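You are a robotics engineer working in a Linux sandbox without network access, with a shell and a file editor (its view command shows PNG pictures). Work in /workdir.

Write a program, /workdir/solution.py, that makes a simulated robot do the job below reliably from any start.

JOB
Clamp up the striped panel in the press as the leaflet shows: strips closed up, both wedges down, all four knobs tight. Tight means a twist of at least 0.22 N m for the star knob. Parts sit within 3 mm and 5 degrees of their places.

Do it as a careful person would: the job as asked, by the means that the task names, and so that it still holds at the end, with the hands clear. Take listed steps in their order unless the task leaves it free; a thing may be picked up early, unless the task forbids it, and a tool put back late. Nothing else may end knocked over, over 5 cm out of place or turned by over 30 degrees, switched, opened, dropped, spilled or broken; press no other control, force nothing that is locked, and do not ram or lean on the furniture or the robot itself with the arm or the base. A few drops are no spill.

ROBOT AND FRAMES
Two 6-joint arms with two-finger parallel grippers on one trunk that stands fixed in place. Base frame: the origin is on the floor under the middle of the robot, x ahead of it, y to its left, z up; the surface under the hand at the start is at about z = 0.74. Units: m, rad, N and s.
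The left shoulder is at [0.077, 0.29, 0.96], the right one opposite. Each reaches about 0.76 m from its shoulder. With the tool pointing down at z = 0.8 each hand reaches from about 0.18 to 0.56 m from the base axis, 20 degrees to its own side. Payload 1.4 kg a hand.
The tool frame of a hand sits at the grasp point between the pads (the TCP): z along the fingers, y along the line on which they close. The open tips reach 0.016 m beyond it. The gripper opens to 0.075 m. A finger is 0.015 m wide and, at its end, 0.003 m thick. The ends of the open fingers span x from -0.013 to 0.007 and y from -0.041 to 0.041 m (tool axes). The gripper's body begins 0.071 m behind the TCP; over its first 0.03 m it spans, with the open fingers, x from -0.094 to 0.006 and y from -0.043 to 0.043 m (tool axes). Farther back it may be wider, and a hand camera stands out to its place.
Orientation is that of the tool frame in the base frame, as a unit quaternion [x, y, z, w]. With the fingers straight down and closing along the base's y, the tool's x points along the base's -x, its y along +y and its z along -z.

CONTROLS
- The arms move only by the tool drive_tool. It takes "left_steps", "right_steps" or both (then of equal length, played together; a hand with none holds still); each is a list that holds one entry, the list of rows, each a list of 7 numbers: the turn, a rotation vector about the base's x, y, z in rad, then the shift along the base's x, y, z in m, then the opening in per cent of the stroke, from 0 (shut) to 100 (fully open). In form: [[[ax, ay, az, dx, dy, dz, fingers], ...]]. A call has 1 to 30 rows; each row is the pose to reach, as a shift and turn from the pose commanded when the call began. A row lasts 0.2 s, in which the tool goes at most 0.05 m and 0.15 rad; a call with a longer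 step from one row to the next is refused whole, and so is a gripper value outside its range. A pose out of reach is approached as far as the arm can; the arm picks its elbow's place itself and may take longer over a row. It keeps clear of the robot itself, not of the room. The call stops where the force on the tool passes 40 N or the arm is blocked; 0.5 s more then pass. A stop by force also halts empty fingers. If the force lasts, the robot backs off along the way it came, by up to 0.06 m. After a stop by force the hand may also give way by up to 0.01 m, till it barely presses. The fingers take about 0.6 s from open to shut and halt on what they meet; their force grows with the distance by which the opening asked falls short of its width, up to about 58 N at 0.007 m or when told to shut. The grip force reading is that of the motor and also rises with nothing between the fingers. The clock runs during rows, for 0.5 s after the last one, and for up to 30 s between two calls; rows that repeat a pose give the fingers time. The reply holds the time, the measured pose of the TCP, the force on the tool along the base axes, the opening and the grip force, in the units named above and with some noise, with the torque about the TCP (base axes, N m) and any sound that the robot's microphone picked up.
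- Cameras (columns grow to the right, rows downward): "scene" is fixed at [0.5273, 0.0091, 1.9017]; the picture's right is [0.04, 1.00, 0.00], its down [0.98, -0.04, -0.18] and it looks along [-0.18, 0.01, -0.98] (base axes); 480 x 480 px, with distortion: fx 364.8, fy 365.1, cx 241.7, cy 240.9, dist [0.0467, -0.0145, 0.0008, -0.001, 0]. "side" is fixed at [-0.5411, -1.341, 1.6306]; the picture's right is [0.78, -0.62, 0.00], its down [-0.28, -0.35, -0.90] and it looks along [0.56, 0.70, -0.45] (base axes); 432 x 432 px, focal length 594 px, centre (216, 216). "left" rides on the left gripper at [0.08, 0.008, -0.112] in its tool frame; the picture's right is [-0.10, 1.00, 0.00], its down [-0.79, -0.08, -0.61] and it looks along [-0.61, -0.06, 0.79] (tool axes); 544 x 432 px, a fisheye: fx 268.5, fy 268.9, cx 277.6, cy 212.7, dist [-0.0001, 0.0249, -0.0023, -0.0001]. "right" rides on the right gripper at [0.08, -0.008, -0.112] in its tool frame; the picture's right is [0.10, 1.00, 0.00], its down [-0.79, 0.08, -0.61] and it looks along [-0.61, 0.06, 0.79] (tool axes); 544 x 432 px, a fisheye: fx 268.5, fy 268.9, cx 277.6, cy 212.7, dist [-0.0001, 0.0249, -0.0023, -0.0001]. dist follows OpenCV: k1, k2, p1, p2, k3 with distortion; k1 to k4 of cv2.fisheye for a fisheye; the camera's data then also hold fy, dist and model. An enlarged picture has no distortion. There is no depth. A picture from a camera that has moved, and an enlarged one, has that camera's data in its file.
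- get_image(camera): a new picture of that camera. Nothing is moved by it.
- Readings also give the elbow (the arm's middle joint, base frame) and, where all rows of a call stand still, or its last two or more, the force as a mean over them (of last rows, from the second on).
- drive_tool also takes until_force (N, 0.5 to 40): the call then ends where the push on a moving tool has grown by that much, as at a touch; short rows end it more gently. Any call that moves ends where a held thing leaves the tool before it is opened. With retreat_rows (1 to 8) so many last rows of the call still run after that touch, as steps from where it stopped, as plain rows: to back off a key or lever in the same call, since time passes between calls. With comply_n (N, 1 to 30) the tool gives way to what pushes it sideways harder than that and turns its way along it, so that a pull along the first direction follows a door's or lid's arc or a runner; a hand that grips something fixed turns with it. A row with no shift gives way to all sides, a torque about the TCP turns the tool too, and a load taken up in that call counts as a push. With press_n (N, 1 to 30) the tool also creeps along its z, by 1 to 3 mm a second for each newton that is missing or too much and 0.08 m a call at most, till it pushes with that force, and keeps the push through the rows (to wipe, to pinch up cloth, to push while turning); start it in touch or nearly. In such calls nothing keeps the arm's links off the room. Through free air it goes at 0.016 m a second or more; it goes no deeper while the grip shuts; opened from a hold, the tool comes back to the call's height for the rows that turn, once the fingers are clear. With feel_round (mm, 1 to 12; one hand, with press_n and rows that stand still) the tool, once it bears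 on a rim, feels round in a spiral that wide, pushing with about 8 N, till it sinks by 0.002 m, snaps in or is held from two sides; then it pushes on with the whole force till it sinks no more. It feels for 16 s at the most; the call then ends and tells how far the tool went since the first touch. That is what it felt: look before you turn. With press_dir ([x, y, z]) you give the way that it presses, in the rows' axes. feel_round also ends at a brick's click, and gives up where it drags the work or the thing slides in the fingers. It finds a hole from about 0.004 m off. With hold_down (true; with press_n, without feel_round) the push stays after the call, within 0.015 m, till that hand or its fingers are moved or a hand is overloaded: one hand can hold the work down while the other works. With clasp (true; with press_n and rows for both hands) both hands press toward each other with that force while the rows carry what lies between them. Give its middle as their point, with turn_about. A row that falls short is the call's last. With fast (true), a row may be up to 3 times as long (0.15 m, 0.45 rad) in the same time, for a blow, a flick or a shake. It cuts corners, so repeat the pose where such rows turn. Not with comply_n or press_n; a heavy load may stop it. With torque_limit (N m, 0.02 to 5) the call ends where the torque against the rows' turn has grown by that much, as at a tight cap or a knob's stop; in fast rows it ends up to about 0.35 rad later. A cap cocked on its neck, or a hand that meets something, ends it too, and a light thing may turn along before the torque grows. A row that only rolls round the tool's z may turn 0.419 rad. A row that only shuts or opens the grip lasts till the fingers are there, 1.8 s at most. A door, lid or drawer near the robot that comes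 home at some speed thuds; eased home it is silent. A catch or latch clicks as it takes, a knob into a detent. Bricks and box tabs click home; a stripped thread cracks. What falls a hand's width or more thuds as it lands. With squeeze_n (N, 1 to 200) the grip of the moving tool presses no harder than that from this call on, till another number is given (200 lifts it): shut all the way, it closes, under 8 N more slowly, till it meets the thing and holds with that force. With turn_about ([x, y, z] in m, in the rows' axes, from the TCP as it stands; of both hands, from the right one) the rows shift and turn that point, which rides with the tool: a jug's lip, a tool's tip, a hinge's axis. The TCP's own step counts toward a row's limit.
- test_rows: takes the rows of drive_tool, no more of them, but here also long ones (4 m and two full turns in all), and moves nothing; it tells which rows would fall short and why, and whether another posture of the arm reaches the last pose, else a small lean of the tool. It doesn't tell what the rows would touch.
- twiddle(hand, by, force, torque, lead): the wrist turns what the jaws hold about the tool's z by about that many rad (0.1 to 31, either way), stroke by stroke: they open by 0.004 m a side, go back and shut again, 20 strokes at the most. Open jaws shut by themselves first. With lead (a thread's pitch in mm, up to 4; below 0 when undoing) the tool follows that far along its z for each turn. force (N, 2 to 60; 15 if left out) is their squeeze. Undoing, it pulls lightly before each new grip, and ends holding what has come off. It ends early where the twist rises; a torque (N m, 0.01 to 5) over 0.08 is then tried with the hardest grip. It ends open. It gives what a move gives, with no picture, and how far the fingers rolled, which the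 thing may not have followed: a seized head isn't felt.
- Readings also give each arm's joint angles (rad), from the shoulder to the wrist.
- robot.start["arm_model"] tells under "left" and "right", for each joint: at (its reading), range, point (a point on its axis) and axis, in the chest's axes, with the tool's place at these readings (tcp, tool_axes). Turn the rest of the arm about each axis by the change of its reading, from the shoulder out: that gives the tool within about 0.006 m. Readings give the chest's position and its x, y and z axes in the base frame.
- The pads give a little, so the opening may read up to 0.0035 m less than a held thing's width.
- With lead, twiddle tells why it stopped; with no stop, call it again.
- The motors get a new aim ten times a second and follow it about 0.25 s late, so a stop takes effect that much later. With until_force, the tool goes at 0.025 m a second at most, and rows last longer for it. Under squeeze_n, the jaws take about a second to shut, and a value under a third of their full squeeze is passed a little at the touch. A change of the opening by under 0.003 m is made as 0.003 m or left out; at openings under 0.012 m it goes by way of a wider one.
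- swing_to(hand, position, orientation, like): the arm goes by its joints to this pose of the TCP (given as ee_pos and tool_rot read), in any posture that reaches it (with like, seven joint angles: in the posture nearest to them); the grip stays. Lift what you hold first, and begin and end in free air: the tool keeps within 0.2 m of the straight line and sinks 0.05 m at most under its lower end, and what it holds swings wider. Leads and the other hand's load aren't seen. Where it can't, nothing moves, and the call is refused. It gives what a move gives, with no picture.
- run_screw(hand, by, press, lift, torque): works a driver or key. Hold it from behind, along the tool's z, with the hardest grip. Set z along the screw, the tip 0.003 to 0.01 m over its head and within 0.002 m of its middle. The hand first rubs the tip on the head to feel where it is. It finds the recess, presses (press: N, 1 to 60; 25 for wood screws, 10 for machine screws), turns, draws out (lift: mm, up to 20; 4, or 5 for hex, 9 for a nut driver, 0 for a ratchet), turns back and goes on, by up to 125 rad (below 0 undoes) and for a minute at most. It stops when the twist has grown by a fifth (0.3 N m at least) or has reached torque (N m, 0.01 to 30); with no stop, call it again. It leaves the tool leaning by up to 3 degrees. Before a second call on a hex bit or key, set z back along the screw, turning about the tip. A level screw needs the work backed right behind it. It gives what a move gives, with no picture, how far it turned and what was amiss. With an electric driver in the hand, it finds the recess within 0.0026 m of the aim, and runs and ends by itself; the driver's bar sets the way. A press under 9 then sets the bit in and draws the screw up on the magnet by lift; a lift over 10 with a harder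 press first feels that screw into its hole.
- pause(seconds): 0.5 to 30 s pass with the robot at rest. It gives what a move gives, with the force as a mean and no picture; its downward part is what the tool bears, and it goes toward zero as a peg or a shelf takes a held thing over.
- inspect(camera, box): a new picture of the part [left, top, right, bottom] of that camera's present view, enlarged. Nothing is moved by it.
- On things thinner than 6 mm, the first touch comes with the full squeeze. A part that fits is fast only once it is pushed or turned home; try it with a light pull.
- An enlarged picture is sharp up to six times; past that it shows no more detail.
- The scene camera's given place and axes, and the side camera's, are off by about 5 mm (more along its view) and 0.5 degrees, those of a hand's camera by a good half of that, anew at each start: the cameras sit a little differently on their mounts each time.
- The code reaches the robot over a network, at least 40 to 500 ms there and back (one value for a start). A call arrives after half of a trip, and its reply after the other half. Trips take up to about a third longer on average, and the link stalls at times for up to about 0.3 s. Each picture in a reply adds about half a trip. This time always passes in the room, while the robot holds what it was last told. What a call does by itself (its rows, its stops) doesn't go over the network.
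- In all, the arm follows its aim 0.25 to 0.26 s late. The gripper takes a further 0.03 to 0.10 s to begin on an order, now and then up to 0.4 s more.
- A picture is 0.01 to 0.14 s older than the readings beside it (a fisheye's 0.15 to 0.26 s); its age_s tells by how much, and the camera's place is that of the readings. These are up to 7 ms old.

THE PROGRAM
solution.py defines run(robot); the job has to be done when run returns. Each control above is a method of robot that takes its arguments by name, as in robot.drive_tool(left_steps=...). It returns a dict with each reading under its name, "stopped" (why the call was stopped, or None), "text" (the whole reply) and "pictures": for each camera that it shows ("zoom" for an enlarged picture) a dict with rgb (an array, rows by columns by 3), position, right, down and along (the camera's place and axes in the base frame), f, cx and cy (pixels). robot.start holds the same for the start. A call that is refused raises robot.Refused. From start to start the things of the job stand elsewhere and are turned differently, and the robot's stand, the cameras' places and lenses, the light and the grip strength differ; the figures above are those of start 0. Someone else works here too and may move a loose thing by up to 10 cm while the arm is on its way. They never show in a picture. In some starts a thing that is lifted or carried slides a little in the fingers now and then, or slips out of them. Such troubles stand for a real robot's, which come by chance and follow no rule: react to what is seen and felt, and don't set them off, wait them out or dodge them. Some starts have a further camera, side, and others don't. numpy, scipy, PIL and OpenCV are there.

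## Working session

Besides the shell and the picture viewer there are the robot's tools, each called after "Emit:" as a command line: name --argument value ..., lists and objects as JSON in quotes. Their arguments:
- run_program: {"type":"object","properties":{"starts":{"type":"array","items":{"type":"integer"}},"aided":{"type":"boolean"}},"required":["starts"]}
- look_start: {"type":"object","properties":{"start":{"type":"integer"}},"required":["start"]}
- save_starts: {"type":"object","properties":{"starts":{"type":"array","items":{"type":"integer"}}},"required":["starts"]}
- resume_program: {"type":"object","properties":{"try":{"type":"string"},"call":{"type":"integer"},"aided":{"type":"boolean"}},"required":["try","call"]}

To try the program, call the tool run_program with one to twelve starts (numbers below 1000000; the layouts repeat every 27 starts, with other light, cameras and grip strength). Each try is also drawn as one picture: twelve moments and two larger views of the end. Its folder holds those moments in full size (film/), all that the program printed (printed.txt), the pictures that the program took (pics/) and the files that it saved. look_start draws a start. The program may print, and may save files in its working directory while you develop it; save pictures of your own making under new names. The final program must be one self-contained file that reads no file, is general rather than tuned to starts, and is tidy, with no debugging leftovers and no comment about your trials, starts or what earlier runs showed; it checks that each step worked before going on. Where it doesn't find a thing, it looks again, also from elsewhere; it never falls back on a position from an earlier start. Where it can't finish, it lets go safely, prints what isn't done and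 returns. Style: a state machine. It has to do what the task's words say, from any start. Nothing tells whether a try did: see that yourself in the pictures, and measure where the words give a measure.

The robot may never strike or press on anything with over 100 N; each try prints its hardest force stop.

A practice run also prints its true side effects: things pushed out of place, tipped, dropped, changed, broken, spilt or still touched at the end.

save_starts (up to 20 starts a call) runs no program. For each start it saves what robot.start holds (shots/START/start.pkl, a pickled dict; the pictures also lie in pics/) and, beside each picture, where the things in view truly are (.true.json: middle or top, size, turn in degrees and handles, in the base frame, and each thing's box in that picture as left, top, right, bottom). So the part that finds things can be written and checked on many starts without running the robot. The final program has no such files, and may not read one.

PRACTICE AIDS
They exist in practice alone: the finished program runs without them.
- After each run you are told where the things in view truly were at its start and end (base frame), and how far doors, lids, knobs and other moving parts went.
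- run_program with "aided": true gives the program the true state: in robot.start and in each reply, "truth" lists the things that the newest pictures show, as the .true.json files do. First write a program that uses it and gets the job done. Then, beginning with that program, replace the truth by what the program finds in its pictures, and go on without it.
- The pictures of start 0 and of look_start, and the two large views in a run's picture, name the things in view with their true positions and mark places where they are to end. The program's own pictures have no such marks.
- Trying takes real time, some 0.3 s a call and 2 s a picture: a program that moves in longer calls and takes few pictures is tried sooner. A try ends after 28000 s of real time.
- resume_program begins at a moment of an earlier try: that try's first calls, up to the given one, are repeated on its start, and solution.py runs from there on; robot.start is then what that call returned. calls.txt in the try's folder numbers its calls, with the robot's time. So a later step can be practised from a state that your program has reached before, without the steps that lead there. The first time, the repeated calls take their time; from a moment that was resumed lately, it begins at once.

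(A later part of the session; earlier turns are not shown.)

```bash
cd /workdir; cat src/e_survey.py
```

```text
# ---------------------------------------------------------------- surveying the bench

WEIGHT = {"wide ash": 1.0, "narrow ash": 0.65, "wide walnut": 0.8, "narrow walnut": 0.6, "bar": 1.0, "wedge": 0.2, "knob": 0.2}
COUNT = {"wide ash": 2, "narrow ash": 2, "wide walnut": 1, "narrow walnut": 2, "bar": 2, "wedge": 2, "knob": 4}
CELL = 0.002
# Each wood against the mat, in logarithms: its brightness, its red over green and its green over blue.
WOODS = {"ash": (0.84, 0.22, 0.06), "walnut": (0.03, 0.40, 0.04), "bar": (0.53, 0.36, 0.25)}


class Thing:
    def __init__(self, kind, pose, shape=None):
        self.kind, self.pose, self.shape, self.weight = kind, pose, shape or SHAPES[kind], WEIGHT.get(kind, 0)
        self.sighted = self.oriented = False
        self.twist = 0.0

    @property
    def doubt(self):
        """How far off its pose may be; less once a hand's camera has sighted it."""
        return lying(0.001, 0.0003 / self.shape.radius + 0.003) * (1 if self.sighted else 2.5) if self.weight else FIXED

    @property
    def middle(self):
        return self.pose(self.shape.middle)

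    def gap(self, shape, pose, beyond):
        """How near another shape at that pose comes to this thing."""
        return gap_between(self.shape, shape, self.pose.inv @ pose, beyond)


def sweep(view, camera, shape, middle, reach, yaws):
    """The level pose near the middle at which the shape's edges best meet those in the picture."""
    shifts = np.array([[x, y, 0] for x in np.arange(-reach[0], reach[0], 0.005) for y in np.arange(-reach[1], reach[1], 0.005)])
    best = (-1, None)
    for yaw in yaws:
        pose = Pose.flat(*middle, BENCH, yaw)
        eye = pose.inv(camera.p)
        P, T = shape.edges(eye)
        keep = np.flatnonzero(~shape.hides(P, eye))
        keep = keep[::len(keep) // 150 + 1]
        C = camera.inv(pose(P[keep]))
        tangent = np.einsum("nij,nj->ni", view.gradient(C), T[keep] @ pose.R.T @ camera.R)
        facing = np.round(np.arctan2(tangent[:, 0], -tangent[:, 1]) * 8 / np.pi).astype(int) % 8
        uv = np.round(view.pixels(C + (shifts @ camera.R)[:, None])).astype(int).clip(0, view.size - 1)
        score = np.exp(-view.edge_maps[facing, uv[..., 1], uv[..., 0]] ** 2 / 3).mean(1)
        best = max(best, (score.max(), pose.shifted(shifts[score.argmax()])), key=lambda e: e[0])
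    return best[1]


def prism(outline, height):
    """An upright solid on the bench over the outline."""
    foot = outline * [1, 1, 0] + BENCH * Z
    return Shape(curves=[line_samples(a + height * Z, b + height * Z, 0.01) for a, b in zip(foot, np.roll(foot, 1, 0))],
                 solids=[np.r_[foot, foot + height * Z]])


def blur(image, sigma):
    return cv2.GaussianBlur(np.float32(image), (0, 0), sigma)


class Plan:
    """The scene camera's pictures, redrawn from straight above at one height and sorted by colour against the mat."""

    def __init__(self, views, camera, corner, height):
        self.camera, self.corner, self.level = camera, corner, BENCH + height
        rows, columns = np.mgrid[:750, :1220]
        C = camera.inv(self.place(rows / 2 - 0.25, columns / 2 - 0.25))
        image = np.zeros(C.shape, np.float32)
        for view in views:
            uv, shown = np.float32(view.pixels(C)), view.shows(C, 1)
            image[shown] = cv2.remap(view.rgb, uv[..., 0], uv[..., 1], cv2.INTER_LINEAR)[shown]
        self.fine = np.log(image[..., :2].mean(-1) + 20)
        image = np.log(cv2.resize(image, None, fx=0.5, fy=0.5, interpolation=cv2.INTER_AREA) + 6)
        red = image[..., 0] - image[..., 1]
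        mat = np.abs(red - np.percentile(red, 25)) < 0.12
        for _ in range(2):
            usual = blur(image * mat[..., None], 20) / (blur(mat, 20)[..., None] + 1e-9)
            self.colour = np.where(blur(mat, 20)[..., None] > 1e-4, image - usual, 1)
            red = self.colour[..., 0] - self.colour[..., 1]
            mat &= (np.abs(red) < 0.1) & (np.abs(self.colour[..., 1]) < 0.35)
        bright = self.colour[..., 1]
        foreign = np.maximum(np.clip((red - 0.09) / 0.12, 0, 1), np.clip((bright - 0.35) / 0.15, 0, 1))
        traits = np.stack([bright, red, self.colour[..., 1] - self.colour[..., 2]], -1)
        likeness = np.array([1 / (1 + (((traits - wood) / [0.15, 0.1, 0.06]) ** 2).sum(-1)) ** 3 for wood in WOODS.values()])
        self.tones = dict(zip(WOODS, foreign * likeness / likeness.sum(0)), any=foreign)
        self.tones["wedge"] = foreign - self.tones["walnut"]
        self.tones["knob"] = np.maximum(foreign, np.clip(-bright / 0.3, 0, 1))
        _, labels, stats, _ = cv2.connectedComponentsWithStats(cv2.erode(np.uint8(mat), np.ones((3, 3))))
        large = np.flatnonzero(stats[1:, cv2.CC_STAT_AREA] > 3000) + 1
        outline = cv2.boxPoints(cv2.minAreaRect(np.argwhere(np.isin(labels, large))[:, ::-1].astype(np.int32)))
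        self.outline = self.place(*outline.T[::-1])
        self.mat = cv2.fillConvexPoly(np.zeros(mat.shape, np.uint8), np.int32(np.round(outline)), 1) > 0
        self.known = np.zeros(mat.shape, bool)

    def place(self, row, column):
        return np.stack(np.broadcast_arrays(self.corner[0] + row * CELL, self.corner[1] + column * CELL, self.level), -1)

    def shadow(self, shape, pose, grow=0):
        """The cells that a shape covers, as the camera sees it."""
        mask = np.zeros(self.mat.shape, np.uint8)
        for piece in shape.pieces:
            ray = pose(piece) - self.camera.p
            cells = ((self.camera.p + ray * (self.level - self.camera.p[2]) / ray[:, 2:])[:, :2] - self.corner) / CELL
            cv2.fillConvexPoly(mask, cv2.convexHull(np.int32(np.round(cells[:, ::-1] * 16))), 1, shift=4)
        return cv2.dilate(mask, cv2.getStructuringElement(cv2.MORPH_ELLIPSE, (2 * grow + 1,) * 2)) > 0

    def contrast(self, tone):
        """Positive on that tone, negative off it, and zero off the mat or under what is already known."""
        area = 0.4 * self.mat + 0.6 * cv2.dilate(np.uint8(self.mat), np.ones((19, 19)))
        return np.float32((2 * self.tones[tone] - 1) * area * ~self.known)

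    def fills(self, thing):
        """How well the thing's shadow stands out from the mat, with bare mat all round."""
        inner, outer = (self.shadow(thing.shape, thing.pose, grow) for grow in (0, 3))
        own = self.contrast(thing.kind.split()[-1])
        filled, around = np.maximum(own, self.contrast("any"))[inner], np.minimum(own, self.contrast("any"))[outer & ~inner]
        return (filled.sum() / (len(filled) + 1) - around.sum() / (len(around) + 1)) / 2

    def rods(self, tone, length):
        """Poses at which a rod of that length and tone seems to lie."""
        contrast, n = self.contrast(tone), int(length / CELL) - 2 | 1
        best, yaws = np.full(contrast.shape, -1, np.float32), np.zeros(contrast.shape)
        for yaw in np.arange(0, 180, 2):
            turn = cv2.getRotationMatrix2D((305, 187), -float(yaw), 1) + [[0, 0, 55], [0, 0, 173]]
            turned = cv2.warpAffine(contrast, turn, (720, 720))
            body, ends = cv2.blur(turned, (11, n)), cv2.blur(turned, (9, 5))
            sides = cv2.blur(turned, (3, n))
            score = (body - 0.15 * (np.roll(ends, n // 2 + 8, 0) + np.roll(ends, -n // 2 - 7, 0))
                     - 0.1 * (np.roll(sides, 13, 1) + np.roll(sides, -13, 1)))
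            score = cv2.warpAffine(cv2.blur(score, (5, 5)), turn, contrast.shape[::-1], flags=cv2.WARP_INVERSE_MAP | cv2.INTER_LINEAR)
            yaws[score > best] = np.radians(yaw)
            best = np.maximum(best, score)
        return [Pose.flat(*self.place(*at)[:2], BENCH, yaws[at]) for at in self.peaks(best, 0.4, 10)]

    def lumps(self, tone, radius):
        """Places at which a round lump of that size and tone seems to lie."""
        r = np.hypot(*np.mgrid[-20:21, -20:21]) * CELL
        inside, around = r < radius, (r > radius + 0.011) & (r < radius + 0.02)
        score = cv2.filter2D(self.contrast(tone), -1, inside / inside.sum() - 0.7 * around / around.sum())
        return [Pose.flat(*self.place(*at)[:2], BENCH) for at in self.peaks(score, 0.6, 5)]

    def rings(self):
        """Places of a bright ring with a dark eye, as on a knob."""
        r = np.hypot(*np.mgrid[-13:14, -13:14])
        eye, bright, dark = (cv2.filter2D(self.fine, -1, zone / zone.sum()) for zone in (r < 3.3, (r > 4.4) & (r < 6), (r > 8) & (r < 13)))
        score = np.minimum(bright - eye, bright - dark) * np.kron(self.contrast("any") != 0, np.ones((2, 2)))
        places = [self.place(row / 2 - 0.25, column / 2 - 0.25) for row, column in self.peaks(score, 0.2, 8)]
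        return [Pose.flat(*(place + 0.0035 * (self.camera.p - place))[:2], BENCH) for place in places]

    def strangers(self):
        """The outlines of whatever lies on the mat and is not yet known."""
        free = cv2.erode(np.uint8(self.mat & ~self.known), np.ones((7, 7)), borderValue=1)
        blobs = cv2.morphologyEx(np.uint8(self.tones["any"] > 0.5) * free, cv2.MORPH_OPEN, np.ones((5, 5)))
        return [self.place(*cv2.convexHull(contour)[:, 0].T[::-1])
                for contour in cv2.findContours(blobs, cv2.RETR_EXTERNAL, cv2.CHAIN_APPROX_SIMPLE)[0] if cv2.contourArea(contour) > 40]

    @staticmethod
    def peaks(score, least, most):
        cells = np.argwhere((score > least) & (score >= cv2.dilate(score, np.ones((11, 11)))))
        return sorted(map(tuple, cells), key=lambda at: -score[at])[:most]


class Survey:
    """Finds the things on the bench with the scene camera."""

    def __init__(self, robot):
        self.robot, self.camera, self.views, self.mat = robot, None, [], None

    def photograph(self, press=None):
        """Take the whole picture and enlargements of the bench round the press, which is found first if need be."""
        whole = View(self.robot.get_image(camera="scene")["pictures"]["scene"])
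        self.views, camera = [whole], self.camera or whole.given
        pose = press.pose if press else sweep(whole, camera, SHAPES["press"], (0.5, 0), (0.2, 0.25), np.radians(np.arange(-15, 16, 3)))
        for x in (-0.26, 0.05):
            for y in (-0.64, -0.345, -0.05, 0.245):
                uv = whole.pixels(camera.inv(box(x, x + 0.31, y, y + 0.295, 0, 0.02) + pose.p))
                low, high = np.clip(uv.min(0) - 2, 0, whole.size), np.clip(uv.max(0) + 2, 0, whole.size)
                if (high - low).min() > 20:
                    self.views.append(View(self.robot.inspect(camera="scene", box=[int(a) for a in (*low, *high)])["pictures"]["zoom"]))
        return pose

    def find_press(self):
        press = Item(SHAPES["press"], self.photograph(), lying(0.004, 0.02))
        match = Match(self.views, self.views[0].given, 0.012 * np.eye(6)[:, 2:3], [press]).search()
        if press.agree < 0.6:
            raise Trouble("the press is not in view")
        self.camera = match.camera
        return Thing("press", press.pose)

    def fit(self, kind, pose, spread, others):
        """The thing of that kind that fits best near the pose, and the share of its edges that is seen there."""
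        item = Item(SHAPES[kind], pose, spread)
        near = [Item(other.shape, other.pose, measured=False) for other in others if other.gap(item.shape, pose, 0.1) < 0.1]
        Match(self.views, self.camera, FIXED, [item] + near).search(2, 240)
        return Thing(kind, item.pose), item.quality * min(item.seen / 30, 1)

    def find_leaflet(self, press):
        pose = sweep(self.views[0], self.camera, SHAPES["leaflet"], press.pose((0.24, 0, 0))[:2], (0.12, 0.28), np.radians(np.arange(-30, 31, 2)))
        item = Item(SHAPES["leaflet"], pose, lying(0.004, 0.02))
        Match(self.views[:1], self.camera, FIXED, [item]).search()
        return [Thing("leaflet", item.pose)] if item.agree > 0.5 else []

    def find_loose(self, press, placed):
        """The leaflet, the parts that are not yet in the press, and whatever else stands on the mat."""
        found = self.find_leaflet(press)
        plan = Plan(self.views, self.camera, press.pose.p[:2] - [0.27, 0.66], 0.018)
        for thing in [press] + placed + found:
            plan.known |= plan.shadow(thing.shape, thing.pose, 2)

        taken = np.zeros(plan.known.shape, bool)

        def choose(guesses, least):
            rated = []
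            for kind, pose, spread in guesses:
                thing, agree = self.fit(kind, pose, spread, [press] + found)
                rated.append((agree + plan.fills(thing), thing))
                note("  guess", kind, thing.pose.p[:2] * 1e3, round(np.degrees(thing.pose.yaw)), round(agree, 2), round(plan.fills(thing), 2))  #D
            for quality, thing in sorted(rated, key=lambda e: -e[0]):
                wanted = sum(other.kind == thing.kind for other in found + placed) < COUNT[thing.kind]
                if quality > least and wanted and taken[plan.shadow(thing.shape, thing.pose)].mean() < 0.4:
                    found.append(thing)
                    thing.quality = quality  #D
                    taken[plan.shadow(thing.shape, thing.pose)] = True
                    plan.known |= plan.shadow(thing.shape, thing.pose, 1)

        choose([(kind, pose, lying(0.004, 0.015)) for wood in WOODS for pose in plan.rods(wood, 0.272 if wood == "bar" else 0.24)
                for kind in COUNT if kind.endswith(wood)], 1.0)
        choose([("knob", pose, lying(0.0015, 0.3)) for pose in plan.rings()], 1.0)
        choose([("wedge", pose.shifted(0.015 * (self.camera.p - pose.p) * [1, 1, 0]) @ Pose.flat(0, 0, 0, k * np.pi / 4), lying(0.003, 0.2))
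                for pose in plan.lumps("wedge", 0.014) for k in range(8)], 1.0)
        self.plan = plan  #D
        self.mat = faces(np.r_[plan.outline - Z, plan.outline + Z])
        return found + [Thing("stranger", Pose(), prism(outline, 0.12)) for outline in plan.strangers()]
```

```bash
cd /workdir; cat src/f_cell.py
```

```text
# ---------------------------------------------------------------- picking and carrying

PAD = np.array([0, 0, 0.008])
LEANS = (0.15, 0.3, 0.0, 0.45, -0.15, 0.6, 0.72, -0.3, 0.84, 0.93, 0.99, 1.05, 1.11)
LIKENESS = {"knob": 24, "wedge": 1, "wide ash": 1}
KNOB_WIDTH = 0.035
MEASURED = {"press", *WEIGHT}
SLIP = loose([0.002, 0.0005, 0.002], [0.02, 0.04, 0.012])
CLOSE = [190, 90, 370, 270]


def pad_pose(point, heading, lean):
    """The tool's pose that puts the middle of the fingertips at the point."""
    R = tool_axes(heading, lean)
    return Pose(point - R @ PAD, R)


class Grip:
    """A way to hold an upright thing: the tool's poses in its frame, one for each turn that leaves the thing alike.

    A rough grip serves only to bring the thing to a handier spot.
    """

    def __init__(self, kind, point, heading, lean, cost, rough=False):
        turns = LIKENESS.get(kind, 2)
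        self.tools = [Pose.flat(0, 0, 0, 2 * np.pi * k / turns) @ pad_pose(np.array(point), heading, lean) for k in range(turns)]
        self.lean, self.cost, self.rough = lean, cost + 0.5 * LEANS.index(lean), rough
        self.width = KNOB_WIDTH if kind == "knob" else np.ptp(SHAPES[kind].corners @ self.tools[0].R[:, 1])


def all_grips(kind):
    def short(by, heading, height):
        return -by * np.cos(heading), -by * np.sin(heading), height

    if kind == "knob":
        holds = [((0, 0, 0.0145), 0, 0), (short(0.003, 0, 0.017), 0, 10, True), (short(0.006, 0, 0.018), 0, 20, True)]
    elif kind == "wedge":
        holds = [((0, 0, 0.042), k * np.pi / 2, 9 * (k % 2)) for k in range(4)]
        holds += [(short(by, heading, height), heading, cost + 20 * abs(wrap(heading, np.pi / 2)), True) for heading in np.arange(32) * np.pi / 16
                  for by, height, cost in ((0, 0.043, 12), (0.004, 0.043, 16), (0.008, 0.044, 20), (0, 0.048, 28), (0.006, 0.048, 30))]
    else:
        holds = [(short(SHAPES[kind].high[0] - 0.087 + more, heading, 0.012), heading, cost)
                 for heading in (0, np.pi)[:3 - LIKENESS.get(kind, 2)] for more, cost in ((0, 0), (0.018, 1.5), (0.036, 4))]
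    return sorted((Grip(kind, point, heading, lean, *rest) for point, heading, *rest in holds for lean in LEANS), key=lambda g: g.cost)


GRIPS = {kind: all_grips(kind) for kind in WEIGHT}


class Hold:
    """A grip as a hand can apply it at one place: the tool's pose on the thing, and the one it comes in with."""

    def __init__(self, hand, grip, tool, taking, opening, cost):
        self.hand, self.grip, self.tool, self.taking, self.opening, self.cost = hand, grip, tool, taking, opening, cost


class Cell:
    """The bench with what is known to be on it, and the two hands that work there."""

    def __init__(self, robot):
        self.robot = robot
        self.hands = [Hand(robot, name) for name in SIDE]
        self.survey, self.things, self.press, self.wary = Survey(robot), [], None, True

    def lying_about(self):
        return [thing for thing in self.things if all(thing is not hand.held for hand in self.hands)]

    # ---- looking through a hand

    def look(self, hand, doubts=None, zoom=None):
        """Match a picture from the hand to the things; correct their places, the grasp and the arm's errors.

        The things named in the doubts, and the held one, are searched for more widely if they fit poorly.
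        """
        time.sleep(0.25)
        views = [hand.picture()] + ([hand.picture(zoom)] if zoom else [])
        camera, spread = hand.camera_spread()
        tool, doubts = hand.tool, dict(doubts or {})
        items = {thing: Item(thing.shape, thing.pose, doubts.get(thing, thing.doubt), measured=thing.kind in MEASURED)
                 for thing in self.lying_about() if np.linalg.norm(thing.middle - camera.p) < 0.28 + thing.shape.radius}
        if hand.held:
            pose = tool @ hand.grasp
            slip = np.block([[tool.R, skew(tool(PAD) - pose.p) @ tool.R], [np.zeros((3, 3)), tool.R]])
            doubts[hand.held] = slip @ hand.slip
            items[hand.held] = Item(hand.held.shape, pose, doubts[hand.held], rides=True)
        fingers = Item(hand_shape(hand.width), tool, rides=True, measured=False)
        match = Match(views, camera, spread, [*items.values(), fingers]).search()
        for thing, doubt in doubts.items():
            item = items[thing]
            if thing.kind == "wedge" and not thing.oriented and item.seen > 10:
                match.retry(item, [item.pose @ Pose.flat(0, 0, 0, k * np.pi / 2) for k in (1, 2, 3)], doubt * 0.5)
            if item.seen > 10 and (item.agree < 0.55 or item.firm < 0.25):
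                note("  retry", thing.kind, item.agree, item.firm)  #D
                match.retry(item, [item.start], doubt * 2.5)
        note("look", hand.name, "agree", match.agree, "cam", camera.twist_to(match.camera) * 1e3, [(t.kind, round(i.seen), round(float(i.agree), 2), round(float(i.firm), 2)) for t, i in items.items() if i.seen > 10])  #D
        DEV.show(match)  #D
        steady = [item for thing, item in items.items() if not item.rides and item.seen > 10]
        if sum(item.seen * (item.agree - 0.5) for item in steady) < 0:
            raise Trouble(f"the {hand.name} camera does not show what was expected")
        hand.learn(match)
        for thing, item in items.items():
            item.found = item.seen > 10 and item.agree > 0.45
            if item.found and item.rides:
                note("  grasp change", hand.grasp.twist_to(tool.inv @ item.pose) * 1e3)  #D
                hand.grasp = tool.inv @ item.pose
            elif item.found:
                thing.pose, thing.sighted = item.pose, thing.sighted or item.seen > 50
        if hand.held and not items[hand.held].found:
            raise Trouble(f"the {hand.held.kind} is not seen in the fingers")
        return match, items

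    def measure(self, hand, thing, doubt, zoom=None):
        """Look for the thing through the hand and correct its pose."""
        match, items = self.look(hand, {thing: doubt}, zoom)
        if not items[thing].found:
            raise Trouble(f"the {thing.kind} is not where it was expected")
        return match, items

    # ---- keeping clear

    @staticmethod
    def bodies(tool, width, held, grasp):
        return [(hand_shape(round(width, 3)), tool)] + ([(held.shape, tool @ grasp)] if held else [])

    def clearance(self, tool, width, held=None, grasp=None, ignore=(), beyond=0.02):
        """The least gap from the hand, and from what it holds, to the bench and the things on it."""
        bodies = self.bodies(tool, width, held, grasp)
        things = [thing for thing in self.lying_about() if thing is not held and thing not in ignore]
        gaps = [thing.gap(shape, pose, beyond) for shape, pose in bodies for thing in things]
        return min([beyond] + gaps + [pose(shape.corners)[:, 2].min() - BENCH for shape, pose in bodies])

    def raised(self, hand, pose, height):
        """The pose lifted by the height, and drawn toward the shoulder if the arm needs that."""
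        inward = unit((shoulder(hand.side) - pose.p) * [1, 1, 0])
        for back in (0, 0.1, 0.3, 0.6, 1.0):
            above = pose.shifted(height * (Z + back * inward))
            if hand.solve(above, -0.02) is not None:
                return above
        return None

    def route(self, hand, goal):
        """Joint angles up, across and down to the goal: well clear of everything, but for its two ends."""
        start, width = hand.tool, hand.width if hand.held else hand.opening

        def gaps(q):
            return self.clearance(hand.tool_at(q), width, hand.held, hand.grasp), hand.trunk_gap(q, hand.held, hand.grasp)

        def safe(q):
            tool = hand.tool_at(q)
            away = min(np.linalg.norm((tool.p - end.p)[:2]) + 0.1 * np.linalg.norm(end.twist_to(tool)[3:]) for end in (start, goal))
            lowest = min(pose(shape.corners)[:, 2].min() for shape, pose in self.bodies(tool, width, hand.held, hand.grasp))
            gap, trunk = gaps(q)
            return gap >= min(0.018, needed + 0.15 * away) and trunk >= needed and lowest - BENCH >= min(0.052, away)

        needed = min(0.012, 0.7 * min(gaps(hand.solve(goal, -0.04))))
        least = min(0.001, min(gaps(hand.q)) - 0.001)
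        for height in (0, 0.03, 0.06, 0.09, 0.12, 0.16, 0.2, 0.25):
            level = min(start.p[2], goal.p[2]) + height
            over_start = self.raised(hand, start, max(level - start.p[2], 0))
            over_goal = self.raised(hand, goal, max(level - goal.p[2], 0.012))
            if over_start is None or over_goal is None:
                continue
            up, down = hand.line(start, [over_start], 0.025), hand.line(over_goal, [goal], 0.012)
            if up is None or down is None:
                continue
            a, b = up[-1], hand.solve(over_goal, -0.04)
            n = int(max(np.abs(b - a).max() / 0.11, np.linalg.norm(over_goal.p - over_start.p) / 0.03)) + 1
            across = [a + (b - a) * k / (2 * n) for k in range(2 * n + 1)]
            if all(map(safe, across)) and all(min(gaps(q)) > least for q in up[1:] + down):
                return up + across[2::2] + down
        raise Trouble(f"no clear way for the {hand.name} arm")

    def travel(self, hand, goal):
        for other in self.hands:
            if other is not hand:
                self.retire(other)
        if hand.solve(goal, -0.04) is None:
            raise Trouble(f"the {hand.name} arm cannot reach")
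        hand.follow(self.route(hand, goal))

    def rise(self, hand, height, **options):
        above = self.raised(hand, hand.tool, height)
        if above is not None and height > 0:
            hand.move(above, **{"step": 0.012, **options})

    def retire(self, hand):
        """Lift the hand clear of everything and park it."""
        if not hand.parked:
            try:
                hand.follow(self.route(hand, hand.tool_at(inverse(hand.side, hand.rest))))
            except Trouble:
                self.rise(hand, BENCH + 0.17 - hand.tool.p[2], step=0.03)
            hand.park()

    # ---- grasping

    def reaches(self, hand, tool):
        """Whether the hand can come straight down to this pose."""
        low = hand.solve(tool, 0.02)
        high = None if low is None else hand.solve(tool.shifted(0.035 * Z), 0.0)
        return high is not None and min(hand.trunk_gap(low), hand.trunk_gap(high)) > 0.004

    def find_hold(self, hand, thing, pose, grip, taking):
        """The handiest way for the hand to take the thing at that pose with this grip, or to leave it there."""
        spares = ((0.016, 0.003), (0.011, 0.0025), (0.008, -0.0006 if grip.rough else 0.0012)) if taking else ((0.007, 0.002),)
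        for tilt in (0, 0.14, -0.14, 0.28, -0.28) if taking and thing.shape.radius > 0.1 else (0,):
            tilted = [tool.nudged(np.r_[0.014 * abs(tilt) * Z, tilt * np.cross(tool.R[:, 1], Z)], tool(PAD)) for tool in grip.tools]
            rooms = [joint_room(hand.solve(pose @ tool)) for tool in tilted]
            for k in np.argsort(rooms)[::-1]:
                tool = pose @ tilted[k]
                if rooms[k] > 0.02 and self.reaches(hand, tool):
                    for spare, margin in spares:
                        if all(self.clearance(tool.shifted(h * Z), grip.width + spare, ignore=[thing], beyond=0.004) > margin for h in (0, 0.02)):
                            cost = 40 * abs(tilt) + 12 * max(0.3 - rooms[k], 0) + 500 * (spares[0][0] - spare)
                            return Hold(hand, grip, grip.tools[k], tilted[k], grip.width + spare, cost)
        return None

    def plan(self, things, goal):
        """The next carry (thing, hold, place, hold there) toward the goal: straight to it, or to a spot for a new grip."""
        if not things:
            raise Trouble("a part is not to be found")
        kind = things[0].kind
        ends = [end for hand in self.hands for grip in GRIPS[kind]
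                if not grip.rough and (end := self.find_hold(hand, things[0], goal, grip, False))]

        def best(thing, pose, ends):
            """The cheapest (cost, hold, end) that takes the thing at the pose with the hand and grip of one of the ends."""
            found = (np.inf, None, None)
            for end in sorted(ends, key=lambda end: end.cost + end.grip.cost):
                if end.cost + end.grip.cost < found[0] and (hold := self.find_hold(end.hand, thing, pose, end.grip, True)):
                    found = min(found, (end.cost + end.grip.cost + hold.cost, hold, end), key=lambda e: e[0])
            return found

        (cost, hold, end), thing = min(((best(thing, thing.pose, ends), thing) for thing in things), key=lambda e: e[0][0])
        if hold:
            return thing, hold, goal, end
        options = []
        for thing in things:
            holds = (hold for grip in GRIPS[kind] for hand in self.hands if (hold := self.find_hold(hand, thing, thing.pose, grip, True)))
            holds = sorted(islice(holds, 24), key=lambda hold: hold.cost + hold.grip.cost)
            found = 0
            for spot in self.free_spots(thing) if holds else ():
                first = next(((hold, end) for hold in holds[:12] if (end := self.find_hold(hold.hand, thing, spot, hold.grip, False))), None)
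                onward = best(thing, spot, ends)[0] if first else np.inf
                if onward < np.inf:
                    hold, end = first
                    cost = hold.cost + hold.grip.cost + end.cost + 2 * onward + 10 * np.linalg.norm(spot.p - thing.pose.p)
                    options.append((cost, len(options), thing, hold, spot, end))
                    if (found := found + 1) == 8:
                        break
        if not options:
            raise Trouble(f"no way to bring a {kind} to its place")
        return min(options)[2:]

    def free_spots(self, thing):
        """Places on the bench with room round them, the nearest first."""
        others = [other for other in self.lying_about() if other is not thing]
        origin = self.press.pose.p
        places = [np.array([x, y, BENCH]) for x in np.arange(0.27, 0.63, 0.05) for y in np.arange(-0.45, 0.46, 0.05)]
        for place in sorted(places, key=lambda place: np.linalg.norm(place - thing.pose.p) + 0.7 * np.linalg.norm(place - origin)):
            for yaw in np.arange(0, 2 * np.pi / LIKENESS.get(thing.kind, 2) - 0.01, np.pi / 4):
                spot = Pose.flat(*place, yaw)
                corners = spot(thing.shape.corners)
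                if (depth_in(corners, self.survey.mat).min() > 0.02 and corners[:, 0].min() > 0.2
                        and all(other.gap(thing.shape, spot, 0.025) >= 0.025 for other in others)):
                    yield spot

    def pick(self, thing, hold):
        """Look at the thing from just above and take it; false if it lies otherwise than the hold was planned for."""
        hand, planned = hold.hand, thing.pose
        hand.opening = hold.opening
        self.travel(hand, (planned @ hold.taking).shifted(0.035 * Z))
        _, items = self.measure(hand, thing, lying(0.003, 0.002 / thing.shape.radius))
        if thing.kind == "knob":
            back = Pose(R=thing.pose.R.T @ planned.R)
            hold.tool, hold.taking, planned = back @ hold.tool, back @ hold.taking, planned @ back.inv
        thing.oriented = thing.oriented or thing.kind == "wedge"
        note("pick", thing.kind, "seen off", planned.twist_to(thing.pose) * 1e3, round(items[thing].quality, 2))  #D
        tool = thing.pose @ hold.taking
        for other, item in items.items():
            if self.wary and item.seen > 60 and item.agree < 0.25 and other.gap(hand_shape(hand.width), tool, 0.08) < 0.08:
                self.wary = False
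                raise Trouble(f"a {other.kind} has been moved")
        change = planned.twist_to(thing.pose)
        if np.linalg.norm(change[:3]) > 0.01 or np.linalg.norm(change[3:]) > 0.3 or hand.solve(tool, -0.03) is None:
            return False
        hand.move(tool.shifted(0.02 * Z), tool.shifted(0.008 * Z))
        hand.arrive(tool, tool.shifted(0.008 * Z))
        hand.set_opening(0)
        note("gripped", thing.kind, hand.width, hold.grip.width, "off", tool.inv(hand.tool.p) * 1e3)  #D
        if abs(hand.width - hold.grip.width + 0.0015) > (0.012 if hold.grip.rough else 0.0035):
            raise Trouble(f"the fingers missed the {thing.kind}")
        grasp = hand.tool.inv @ thing.pose
        hand.held, hand.grasp = thing, Pose(grasp.p * [1, 0, 1] + hold.tool.inv.p * Y, hold.tool.inv.R)
        hand.slip = np.c_[SLIP, np.r_[0, 0, 0, 0.2 * hold.tool.R[2]]] if hold.grip.rough or thing.kind == "knob" else SLIP
        self.wary = True
        return True

    def release(self, hand, spare=0.010):
        hand.held.pose = hand.tool @ hand.grasp
        hand.held = None
        hand.set_opening(hand.width + spare)

    def hover(self, hand, pose, zoom=None):
        """Bring the held thing to the pose and see how it lies in the fingers; go on until the two agree."""
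        for _ in range(3):
            self.travel(hand, pose @ hand.grasp.inv)
            self.look(hand, zoom=zoom)
            if np.linalg.norm((hand.tool @ hand.grasp)(hand.held.shape.corners) - pose(hand.held.shape.corners), axis=1).max() < 0.008:
                return

    def set_down(self, hand, spot):
        """Stand the held thing on the bench."""
        thing = hand.held
        self.travel(hand, spot.shifted(0.015 * Z) @ hand.grasp.inv)
        tool = hand.tool.shifted(-0.015 * Z)
        with suppress(Trouble):
            self.look(hand)
        turned = tool @ hand.grasp
        spot = Pose.flat(*turned.p[:2], BENCH, turned.yaw)
        hand.move(*[spot.shifted(h * Z) @ hand.grasp.inv for h in (0.008, -0.001)], step=0.004, learn=0)
        self.release(hand)
        thing.pose, thing.sighted = Pose.flat(*thing.pose.p[:2], BENCH, thing.pose.yaw), False
        self.rise(hand, 0.035)

    def put_aside(self, hand):
        """Stand the held thing on the nearest free spot that the hand can reach with it."""
        thing, turns = hand.held, LIKENESS.get(hand.held.kind, 2)
        thing.pose = hand.tool @ hand.grasp
        for spot in self.free_spots(thing):
            for place in (spot @ Pose.flat(0, 0, 0, 2 * np.pi * k / turns) for k in range(turns)):
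                tool = place @ hand.grasp.inv
                if hand.solve(tool, 0.15) is not None and self.reaches(hand, tool) and self.clearance(tool.shifted(0.005 * Z), hand.width + 0.012) > 0.002:
                    return self.set_down(hand, place)
        drop = next(h for h in np.arange(0, 0.5, 0.002) if self.clearance(hand.tool.shifted(-h * Z), hand.width, thing, hand.grasp) < 0.001)
        hand.move(hand.tool.shifted(-drop * Z), learn=0)
        self.release(hand)

    def find_groove(self, strip):
        """Look at a long side of a wide ash strip, and turn its frame so that the groove lies at -y."""
        along = np.arange(-0.11, 0.11, 0.002)
        for offset, side in ((0.15, 1), (0.15, -1), (0.09, 1), (0.09, -1), (0.22, 1), (0.22, -1)):
            face = np.array([[(x, side * strip.shape.high[1], z) for x in along] for z in (0.0035, 0.0075, 0.009, 0.0105, 0.0148)])
            point = strip.pose((0, side * offset, 0.075))
            stands = ((hand, pad_pose(point + 0.03 * unit((point - shoulder(hand.side)) * [1, 1, 0]), heading, lean))
                      for lean in (0.15, 0.45, 0.72) for hand in sorted(self.hands, key=lambda hand: -hand.side * point[1])
                      for heading in wrap(strip.pose.yaw, np.pi) + np.array([0, np.pi]))
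            hand, tool = next(((hand, tool) for hand, tool in stands
                               if self.reaches(hand, tool) and self.clearance(tool, STROKE) > 0.015), (None, None))
            if hand is None:
                continue
            hand.opening = STROKE
            self.travel(hand, tool)
            match, items = self.measure(hand, strip, lying(0.003, 0.02), hand.box_round(strip.middle, 200))
            shade = match.brightness(items[strip].local(face))
            shade = shade[:, ~np.isnan(shade).any(0)]
            note("GROOVE", side, offset, shade.shape[1], np.median(shade, 1) if shade.size else None, np.degrees(strip.pose.yaw), strip.pose.p)  #D
            if shade.shape[1] > 30:
                groove = np.median(shade[1:4].min(0) / shade[[0, 4]].mean(0))
                note("  ratio", groove)  #D
                if not 0.85 < groove < 0.9:
                    if (groove < 0.85) == (side > 0):
                        strip.pose = strip.pose @ Pose.flat(0, 0, 0, np.pi)
                    strip.oriented = True
                    return
        raise Trouble("the groove of a wide ash strip cannot be seen")

    def fetch(self, things, goal):
        """Take one of the things so that it can go to the goal; gives the hand and the thing's pose there."""
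        for _ in range(8):
            thing, hold, place, end = self.plan(things, goal)
            if thing.kind == "wide ash" and not thing.oriented:
                self.find_groove(thing)
                continue
            note("FETCH", thing.kind, hold.hand.name, "lean", hold.grip.lean, "rough" * hold.grip.rough, "cost", hold.cost, end.cost, thing.pose.p, "direct" if place is goal else (place.p, place.yaw))  #D
            if self.pick(thing, hold):
                there = place @ end.tool @ hold.tool.inv
                if place is goal:
                    return hold.hand, there
                self.set_down(hold.hand, there)
                things = [thing]
        raise Trouble(f"the {things[0].kind} does not get to its place")
```

```bash
cd /workdir; cat src/h_job.py src/k_run.py; cat nt.sh nk.sh
```

```text
# ---------------------------------------------------------------- the steps of the job

# From the fence toward the robot: each strip's kind, the width of its top and its turn (a wide ash has its groove at -y).
PANEL = [("wide ash", 0.036, -1), ("narrow walnut", 0.020, -1), ("narrow ash", 0.026, -1), ("wide walnut", 0.028, -1),
         ("narrow ash", 0.026, -1), ("narrow walnut", 0.020, -1), ("wide ash", 0.036, 1)]
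STRIP_X = FENCE_X - np.cumsum([width for _, width, _ in PANEL]) + [width / 2 for _, width, _ in PANEL]
PANEL_END_X = FENCE_X - sum(width for _, width, _ in PANEL)
WEDGE_DOWN = 0.016
THREAD_START, LEAD = 0.0772, 0.00125 / (2 * np.pi)
KNOB_GRIP, KNOB_OPEN, TURN_STEP = np.array([0, 0, 0.0155]), 0.052, 0.125
FREE_RUN, TIGHT = 30.0, 0.37


class Press(Cell):
    """The things that can be done at the press, each checked through a hand's camera."""

    def __init__(self, robot):
        super().__init__(robot)
        self.placed = []

    def spare(self, kind):
        return [thing for thing in self.things if thing.kind == kind and thing not in self.placed]

    def in_press(self, kind):
        return [thing for thing in self.placed if thing.kind.endswith(kind)]

    def handiest(self):
        return sorted(self.hands, key=lambda hand: hand.parked)

    def accept(self, thing, goal, shift, turn):
        """Count the thing as placed if it lies that near the goal, along and about the goal's axes."""
        top = Pose(thing.shape.high[2] * Z)
        off = top.twist_to(goal.inv @ thing.pose @ top)
        note("ACCEPT", thing.kind, off * 1e3)  #D
        if np.any(np.abs(off) > np.r_[shift, turn]):
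            raise Trouble(f"the {thing.kind} does not sit right")
        self.placed.append(thing)

    def calibrate(self, hand):
        """Find the fingers in the camera's picture, then look at the press from three sides."""
        if not hand.find_fingers():
            note("fingers not found")  #D
        for heading, lean, x, y in ((-0.5, 0.3, -0.03, 0.06), (0.3, 0.6, 0.0, 0.0), (-1.4, 0.45, -0.07, 0.05)):
            pose = pad_pose(self.press.pose((x, y * hand.side, 0.16)), heading * hand.side, lean)
            if hand.solve(pose) is not None:
                self.travel(hand, pose)
                self.look(hand)

    # ---- strips

    def lay_strip(self, k):
        """Lay the strip on the runners, short of its place: its near end goes in first, against the side rail."""
        kind, width, way = PANEL[k]
        x = min(STRIP_X[k] - (0.014 if k == len(PANEL) - 1 else 0.022), -0.04)
        hand, goal = self.fetch(self.spare(kind), self.press.pose @ Pose.flat(x, 0, RUNNER_TOP, way * np.pi / 2))
        strip = hand.held
        near = unit(((goal @ hand.grasp.inv).R[:, 0]) * [1, 1, 0])
        dipped = goal.nudged(np.r_[0.002 * Z, 0.07 * np.cross(Z, near)], goal.p + 0.068 * near)
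        self.hover(hand, dipped.shifted(0.022 * Z - 0.004 * near))
        poses = [dipped.shifted(-0.004 * near), dipped.shifted(0.0025 * near), goal.shifted(0.0025 * near)]
        hand.move(*[pose @ hand.grasp.inv for pose in poses], step=0.004, learn=0)
        self.release(hand, 0.006)
        strip.pose = goal
        self.rise(hand, 0.04)
        self.measure(hand, strip, loose(0.002, [0.02, 0.02, 0.01]))
        self.accept(strip, goal, [0.003, 0.008, 0.003], [0.12, 0.022, 0.06])

    def push_strip(self, k, newtons):
        """Slide the strip toward the fence with both fingertips; gives the gap that is left."""
        strip, width, press = self.placed[k], PANEL[k][1], self.press.pose
        x = min(press.inv(strip.pose(strip.shape.corners))[:, 0].min() + strip.shape.high[1], STRIP_X[k]) - 0.008

        def behind(x, lean):
            return press @ pad_pose(np.array([x - width / 2 - 0.012, 0, RUNNER_TOP + 0.0135]), 0, lean)

        hand, lean = next(((hand, lean) for lean in (0.35, 0.5, 0.62) for hand in self.handiest()
                           if self.reaches(hand, behind(STRIP_X[k] + 0.01, lean))), (None, None))
        if hand is None:
            raise Trouble("no hand reaches the fence")
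        hand.opening = 0.05
        self.travel(hand, behind(x, lean).shifted(0.03 * Z))
        hand.move(behind(x, lean))
        hand.move(behind(STRIP_X[k], lean), step=0.012, learn=0)
        strip.pose = press @ Pose.flat(STRIP_X[k], 0, RUNNER_TOP, np.sign(wrap(strip.pose.yaw - press.yaw)) * np.pi / 2)
        hand.follow([hand.solve(behind(STRIP_X[k], lean))] * 4, force=np.r_[newtons * press.R[:, 0], 0, 0, 0], learn=0)
        hand.move(behind(STRIP_X[k] - 0.006, lean), learn=0)
        self.rise(hand, 0.04)
        self.measure(hand, strip, lying(0.003, 0.01))
        gap = STRIP_X[k] - press.inv(strip.pose(np.outer([-1, 1], STRIP_HALF * X)))[:, 0].min()
        note("pushed, gap", k, gap * 1e3)  #D
        return gap

    # ---- wedges

    def set_wedge(self, side):
        hand, goal = self.fetch(self.spare("wedge"), self.press.pose @ Pose.flat(PANEL_END_X - 0.0135, side * SLOT_Y, WEDGE_DOWN))
        wedge = hand.held
        self.hover(hand, goal @ Pose((-0.0025, 0, 0.046)), CLOSE)
        hand.move(*[goal @ Pose(p) @ hand.grasp.inv for p in ((-0.0025, 0, 0.028), (-0.0005, 0, 0.008), (0, 0, 0))], step=0.004, learn=0)
        self.release(hand, 0.008)
        self.rise(hand, 0.03)
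        self.measure(hand, wedge, loose([0.0015, 0.0015, 0.004], 0.02), CLOSE)
        self.accept(wedge, goal, [0.004, 0.004, 0.014], [0.1, 0.1, 0.1])

    def wedge_height(self, wedge):
        return wedge.pose(wedge.shape.high * Z)[2] - wedge.shape.high[2] - BENCH - WEDGE_DOWN

    def drive_wedge(self, wedge, newtons):
        """Press the wedge down with the shut fingertips."""
        force = np.r_[-newtons * Z, 0, 0, 0]
        top = wedge.pose((0.001, 0, 0.045))
        poses = [Pose(top, tool_axes(heading, lean)) @ Pose((0, 0, -0.0155)) for lean in (0.05, 0.2, -0.1, 0.35) for heading in (0, -0.4, 0.4)]
        hand, tool = next(((hand, tool) for tool in poses for hand in self.handiest()
                           if self.reaches(hand, tool) and hand.can_push(tool, force)), (None, None))
        if hand is None:
            raise Trouble("no hand can press on a wedge")
        hand.opening = 0.013
        self.travel(hand, tool.shifted(0.015 * Z))
        hand.move(tool, step=0.004, learn=0)
        hand.follow([hand.solve(tool)] * 10, force=force, learn=0)
        hand.follow([hand.q] * 3, learn=0)
        sunk = np.clip(tool.p[2] - hand.tool.p[2], 0, self.wedge_height(wedge) + 0.002)
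        hand.opening = 0.05
        hand.move(tool.shifted(0.03 * Z), step=0.012)
        press, level = self.press.pose, WEDGE_DOWN + self.wedge_height(wedge) - sunk
        wedge.pose = press @ Pose((PANEL_END_X - 0.0135, press.inv(top)[1], level))
        self.measure(hand, wedge, loose([0.0006, 0.001, 0.002], [0.015, 0.005, 0.015]), CLOSE)
        note("wedge driven", newtons, sunk, self.press.pose.inv(wedge.pose.p) * 1e3)  #D

    # ---- bars and knobs

    def slip_over_studs(self, hand, on_top, holes):
        """Lower the held thing's holes over the studs; if it stays on top, lift it and try a little to one side."""
        def sunk():
            return (on_top(holes) - (hand.tool @ hand.grasp)(holes))[:, 2].min()

        self.hover(hand, on_top.shifted(0.012 * Z), CLOSE)
        drift = np.zeros(3)
        for attempt in range(16):
            wanted = on_top.shifted(min(attempt // 2, 5) * 0.0002 * RANDOM.normal(size=3) * [1, 1, 0])
            aim = wanted.shifted(-drift)
            hand.move(*[aim.shifted(h * Z) @ hand.grasp.inv for h in (0.004, -0.009)], step=0.003, learn=0)
            drift += 0.35 * ((hand.tool @ hand.grasp).p - wanted.p) * [1, 1, 0]
            note("  sunk", sunk() * 1e3, hand.force)  #D
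            if sunk() > 0.0035:
                self.look(hand, zoom=CLOSE)
                note("  seen", sunk() * 1e3)  #D
                if sunk() > 0.004:
                    return
            hand.move(aim.shifted(0.012 * Z) @ hand.grasp.inv, step=0.004, learn=0)
            self.look(hand, zoom=CLOSE)
        raise Trouble(f"the {hand.held.kind} does not go over the stud")

    def set_bar(self, side):
        hand, goal = self.fetch(self.spare("bar"), self.press.pose @ Pose.flat(0, side * STUD_Y, PANEL_TOP))
        bar = hand.held
        self.slip_over_studs(hand, goal.shifted((STUD_TOP - PANEL_TOP) * Z), np.outer([-1, 1], STUD_X * X))
        hand.move(goal.shifted(-0.001 * Z) @ hand.grasp.inv, step=0.004, learn=0)
        self.release(hand, 0.008)
        bar.pose = goal
        self.rise(hand, 0.04)
        self.measure(hand, bar, loose([0.001, 0.001, 0.003], [0.02, 0.02, 0.005]))
        self.accept(bar, goal, [0.003, 0.003, 0.004], [0.1, 0.03, 0.03])

    def start_knob(self, stud):
        hand, goal = self.fetch(self.spare("knob"), self.press.pose @ Pose(stud + THREAD_START * Z))
        knob = hand.held
        self.slip_over_studs(hand, goal.shifted((STUD_TOP - THREAD_START) * Z), np.zeros((1, 3)))
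        hand.follow([hand.q], learn=0)
        self.release(hand, 0.012)
        knob.pose = Pose.flat(*goal.p, knob.pose.yaw)
        self.rise(hand, 0.03)
        self.measure(hand, knob, loose([0.0007, 0.0007, 0.002], [0.02, 0.02, 0.3]), CLOSE)
        self.accept(knob, Pose.flat(*goal.p, knob.pose.yaw), [0.003, 0.003, 0.0035], [0.12, 0.12, 1])
        knob.pose, knob.stud, knob.turned, knob.drag = Pose.flat(*goal.p, knob.pose.yaw), goal.p, 0.0, []

    def widest_stroke(self, knob):
        """The hand, its lean and its longest clockwise run of headings round the knob."""
        point = np.r_[knob.stud[:2], BENCH + BAR_TOP] + KNOB_GRIP

        def elbow(hand, tool):
            """The elbow's bend at that pose, or 0 where the hand does not fit."""
            q = hand.solve(tool, 0.03)
            fits = (q is not None and hand.solve(tool.shifted(0.02 * Z), 0.02) is not None and hand.trunk_gap(q) > 0.008
                    and self.clearance(tool, KNOB_OPEN, ignore=[knob], beyond=0.006) > 0.004)
            return q[2] if fits else 0

        options = []
        for hand in self.hands:
            headings = np.arctan2(*(point - shoulder(hand.side))[1::-1]) + np.arange(15, -16, -1) * TURN_STEP
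            for lean in LEANS:
                bends = np.array([elbow(hand, pad_pose(point, heading, lean)) for heading in headings])
                for least, worth in ((0.75, 1), (0.6, 0.65), (0.45, 0.3)):
                    ends = np.flatnonzero(np.diff(np.r_[0, bends > least, 0])).reshape(-1, 2)
                    worth *= (1 - 0.4 * abs(lean)) * (1 - 0.1 * hand.parked)
                    options += [((b - a - 1) * worth, hand, lean, headings[a:b]) for a, b in ends if b - a > 2]
        if not options:
            raise Trouble("no hand can turn a knob")
        note("STROKES", [(round(o[0], 1), o[1].name, o[2], len(o[3])) for o in sorted(options, key=lambda o: -o[0])[:2]])  #D
        return max(options, key=lambda option: option[0])[1:]

    def sight_knob(self, hand, knob):
        """Aim the hand at the knob anew, and see that it has come down as far as it was turned."""
        counted = knob.pose = Pose.flat(*knob.stud[:2], max(knob.stud[2] - knob.turned * LEAD, BENCH + BAR_TOP), knob.pose.yaw)
        self.measure(hand, knob, np.diag([0, 0, 0.0015, 0, 0, 0.3])[:, [2, 5]], CLOSE)
        behind = knob.pose.p[2] - counted.p[2]
        note("knob turned", knob.turned, "seen higher by", behind * 1e3)  #D
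        knob.pose = Pose.flat(*counted.p, knob.pose.yaw)
        return behind

    def twist_knob(self, hand, knob, tools):
        """Turn the gripped knob through the tool's poses and give the twist, in N m, that is felt at the end."""
        path, before = [hand.solve(tool, -0.04) for tool in tools], hand.tool
        try:
            hand.follow(path + path[-1:] * 3, force=np.r_[-2 * Z, 0, 0, 0], ramp=min(len(path), 2), learn=0)
        finally:
            turned = -np.unwrap([0] + [before.twist_to(tool)[5] for tool in tools[:-1] + [hand.tool]])[-1]
            knob.turned, knob.pose = knob.turned + turned, knob.pose.nudged(np.r_[0, 0, 0, 0, 0, -turned])
            knob.pose.p[2] = max(knob.stud[2] - knob.turned * LEAD, BENCH + BAR_TOP)
        return (hand.moment + np.cross(hand.tool.p - knob.pose.p, hand.force))[2]

    def screw(self, knob, until=np.inf):
        """Turn the knob in strokes until it has made that many rad or is tight; small steps near its seat."""
        hand, lean, headings = self.widest_stroke(knob)

        def tools(headings):
            return [pad_pose(knob.pose(KNOB_GRIP), heading, lean) for heading in headings]

        hand.opening = KNOB_OPEN
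        self.travel(hand, tools(headings[:1])[0].shifted(0.02 * Z))
        self.sight_knob(hand, knob)
        first = tools(headings[:1])[0]
        hand.move(first.shifted(0.008 * Z), step=0.005)
        hand.arrive(first, first.shifted(0.008 * Z))
        sighted_at, twist, tight = knob.turned, knob.twist, 0
        while knob.turned < min(until, 2 * FREE_RUN) and tight < 2:
            hand.set_opening(0)
            if abs(hand.width - KNOB_WIDTH + 0.0015) > 0.005:
                raise Trouble("the fingers missed a knob")
            at = 1
            while at < len(headings) and knob.turned < until and tight < 2:
                free = (FREE_RUN - knob.turned) / TURN_STEP if twist < 0.15 else 0
                steps = int(max(free + 1, 3 if twist < 0.15 else 2 if twist < TIGHT else 1))
                felt = self.twist_knob(hand, knob, tools(headings[at:at + steps]))
                if free > 0:
                    knob.drag.append(felt)
                at, twist = at + steps, felt - np.clip(np.median(knob.drag), 0, 0.15)
                tight = tight + 1 if twist >= TIGHT else 0
                knob.twist = twist
                note("  twist", round(knob.turned, 2), round(felt, 2), round(twist, 2), hand.force)  #D
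            hand.set_opening(KNOB_OPEN)
            if knob.turned < until and tight < 2:
                hand.follow([hand.solve(tool, -0.04) for tool in tools(headings[:at][::-1])])
                if knob.turned > sighted_at + 12:
                    sighted_at = knob.turned
                    self.sight_knob(hand, knob)
        self.rise(hand, 0.03)
        behind = self.sight_knob(hand, knob)
        if behind > 0.003:
            knob.turned = max(knob.turned - behind / LEAD, 0)
            raise Trouble("a knob does not come down")
        return tight >= 2


# ---------------------------------------------------------------- the state machine

class State(Enum):
    SURVEY = auto()
    CALIBRATE = auto()
    LAY_STRIP = auto()
    CLOSE_STRIP = auto()
    SET_WEDGE = auto()
    DRIVE_WEDGES = auto()
    SET_BAR = auto()
    START_KNOB = auto()
    RUN_DOWN = auto()
    TIGHTEN = auto()
    CHECK = auto()
    RECOVER = auto()
    GIVE_UP = auto()
    END = auto()


STUDS = [np.array([e * STUD_X, s * STUD_Y, 0]) for e in (1, -1) for s in (-1, 1)]
PATIENCE = 6


class Job(Press):
    def __init__(self, robot):
        super().__init__(robot)
        self.uncalibrated, self.closed, self.driven, self.tight = list(self.hands), 0, False, []
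        self.troubles = []

    def next_state(self):
        """The first step that is not yet done."""
        strips, knobs = len(self.in_press("ash") + self.in_press("walnut")), self.in_press("knob")
        steps = [(self.uncalibrated, State.CALIBRATE),
                 (self.closed < strips, State.CLOSE_STRIP),
                 (strips < len(PANEL), State.LAY_STRIP),
                 (len(self.in_press("wedge")) < 2, State.SET_WEDGE),
                 (not self.driven, State.DRIVE_WEDGES),
                 (len(self.in_press("bar")) < 2, State.SET_BAR),
                 (len(knobs) < 4, State.START_KNOB),
                 (any(knob.turned < FREE_RUN and knob.twist < TIGHT for knob in knobs), State.RUN_DOWN),
                 (len(self.tight) < 8, State.TIGHTEN)]
        return next((state for due, state in steps if due), State.CHECK)

    def on_survey(self):
        for hand in self.hands:
            if self.press is None:
                hand.park()
            self.retire(hand)
        if self.press is None:
            self.press = self.survey.find_press()
        else:
            self.survey.photograph(self.press)
        kept = [thing for thing in self.things if thing in self.placed or thing.weight and thing.pose.p[2] > BENCH + 0.006 and thing.sighted]
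        self.things = [self.press] + kept + self.survey.find_loose(self.press, kept)
        note("SURVEY", [(t.kind, round(getattr(t, "quality", 0), 1)) for t in self.things if t not in kept])  #D
        missing = [kind for kind in COUNT if sum(thing.kind == kind for thing in self.things) < COUNT[kind]]
        if missing:
            note("MISSING", missing)  #D

    def on_calibrate(self):
        self.calibrate(self.uncalibrated[0])
        self.uncalibrated.pop(0)

    def on_lay_strip(self):
        self.lay_strip(self.closed)

    def on_close_strip(self):
        if not any(self.push_strip(self.closed, newtons) < 0.0025 for newtons in (8, 14, 20)):
            self.placed.pop().oriented = False
            raise Trouble("a strip does not close up")
        self.closed += 1

    def on_set_wedge(self):
        self.set_wedge((-1, 1)[len(self.in_press("wedge"))])

    def on_drive_wedges(self):
        for newtons in (14, 20, 27):
            for wedge in self.in_press("wedge"):
                if newtons == 14 or self.wedge_height(wedge) > 0.001:
                    self.drive_wedge(wedge, newtons)
        if max(map(self.wedge_height, self.in_press("wedge"))) > 0.003:
            raise Trouble("a wedge does not go down")
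        self.driven = True

    def on_set_bar(self):
        self.set_bar((-1, 1)[len(self.in_press("bar"))])

    def on_start_knob(self):
        self.start_knob(STUDS[len(self.in_press("knob"))])

    def on_run_down(self):
        self.screw(next(knob for knob in self.in_press("knob")[::-1] if knob.turned < FREE_RUN and knob.twist < TIGHT), FREE_RUN)

    def on_tighten(self):
        """Go round the knobs twice, since each one shifts the load on its partner."""
        knob = self.in_press("knob")[len(self.tight) % 4]
        if not self.screw(knob):
            raise Trouble("a knob does not get tight")
        self.tight.append(knob)

    def on_check(self):
        for hand in self.hands:
            self.retire(hand)
        print("done: strips closed up, both wedges down, all four knobs tight")
        return State.END

    def let_go(self):
        """Put down what is still held, and free the fingers."""
        for hand in self.hands:
            if hand.held and hand.width > 0.012:
                self.rise(hand, BENCH + 0.12 - hand.tool.p[2])
                self.put_aside(hand)
            hand.held = None
            if hand.opening < hand.width:
                hand.set_opening(hand.width + 0.012)

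    def on_recover(self):
        self.let_go()
        return State.SURVEY

    def on_give_up(self):
        self.let_go()
        for hand in self.hands:
            self.retire(hand)
        print("not done:", self.troubles[-1])
        return State.END

    def run(self, state=State.SURVEY):
        while state is not State.END:
            note("STATE", state.name, getattr(self.robot, "n", 0), getattr(self.robot, "last", {}).get("clock"))  #D
            DEV.hook(self, state)  #D
            try:
                before, after = state, getattr(self, "on_" + state.name.lower())()
                state = after or self.next_state()
                if before not in (State.SURVEY, State.RECOVER):
                    self.troubles = []
            except Trouble as trouble:
                note("TROUBLE", trouble)  #D
                self.troubles.append(trouble)
                if state is State.GIVE_UP:
                    return
                state = State.RECOVER if len(self.troubles) < PATIENCE else State.GIVE_UP


def run(robot):
    Job(robot).run()
#!/bin/bash
# nt.sh RUN [width] [extra exclude]
grep -v "^  pic \|^move\|^look\|grasp change\|  guess\|^gripped${3:+\|$3}" /workdir/runs/$1*/notes.txt | cut -c1-${2:-150}
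#!/bin/bash
./nt.sh $1 ${2:-110} "$3" | awk '/^  twist/{printf "%s:%s ",$2,$3; t=1; next}/^knob turned/{printf "[%.0f %+.1f] ",$3,$7; t=1; next}{if(t)print ""; t=0; print}' | cut -c1-${4:-420}
```

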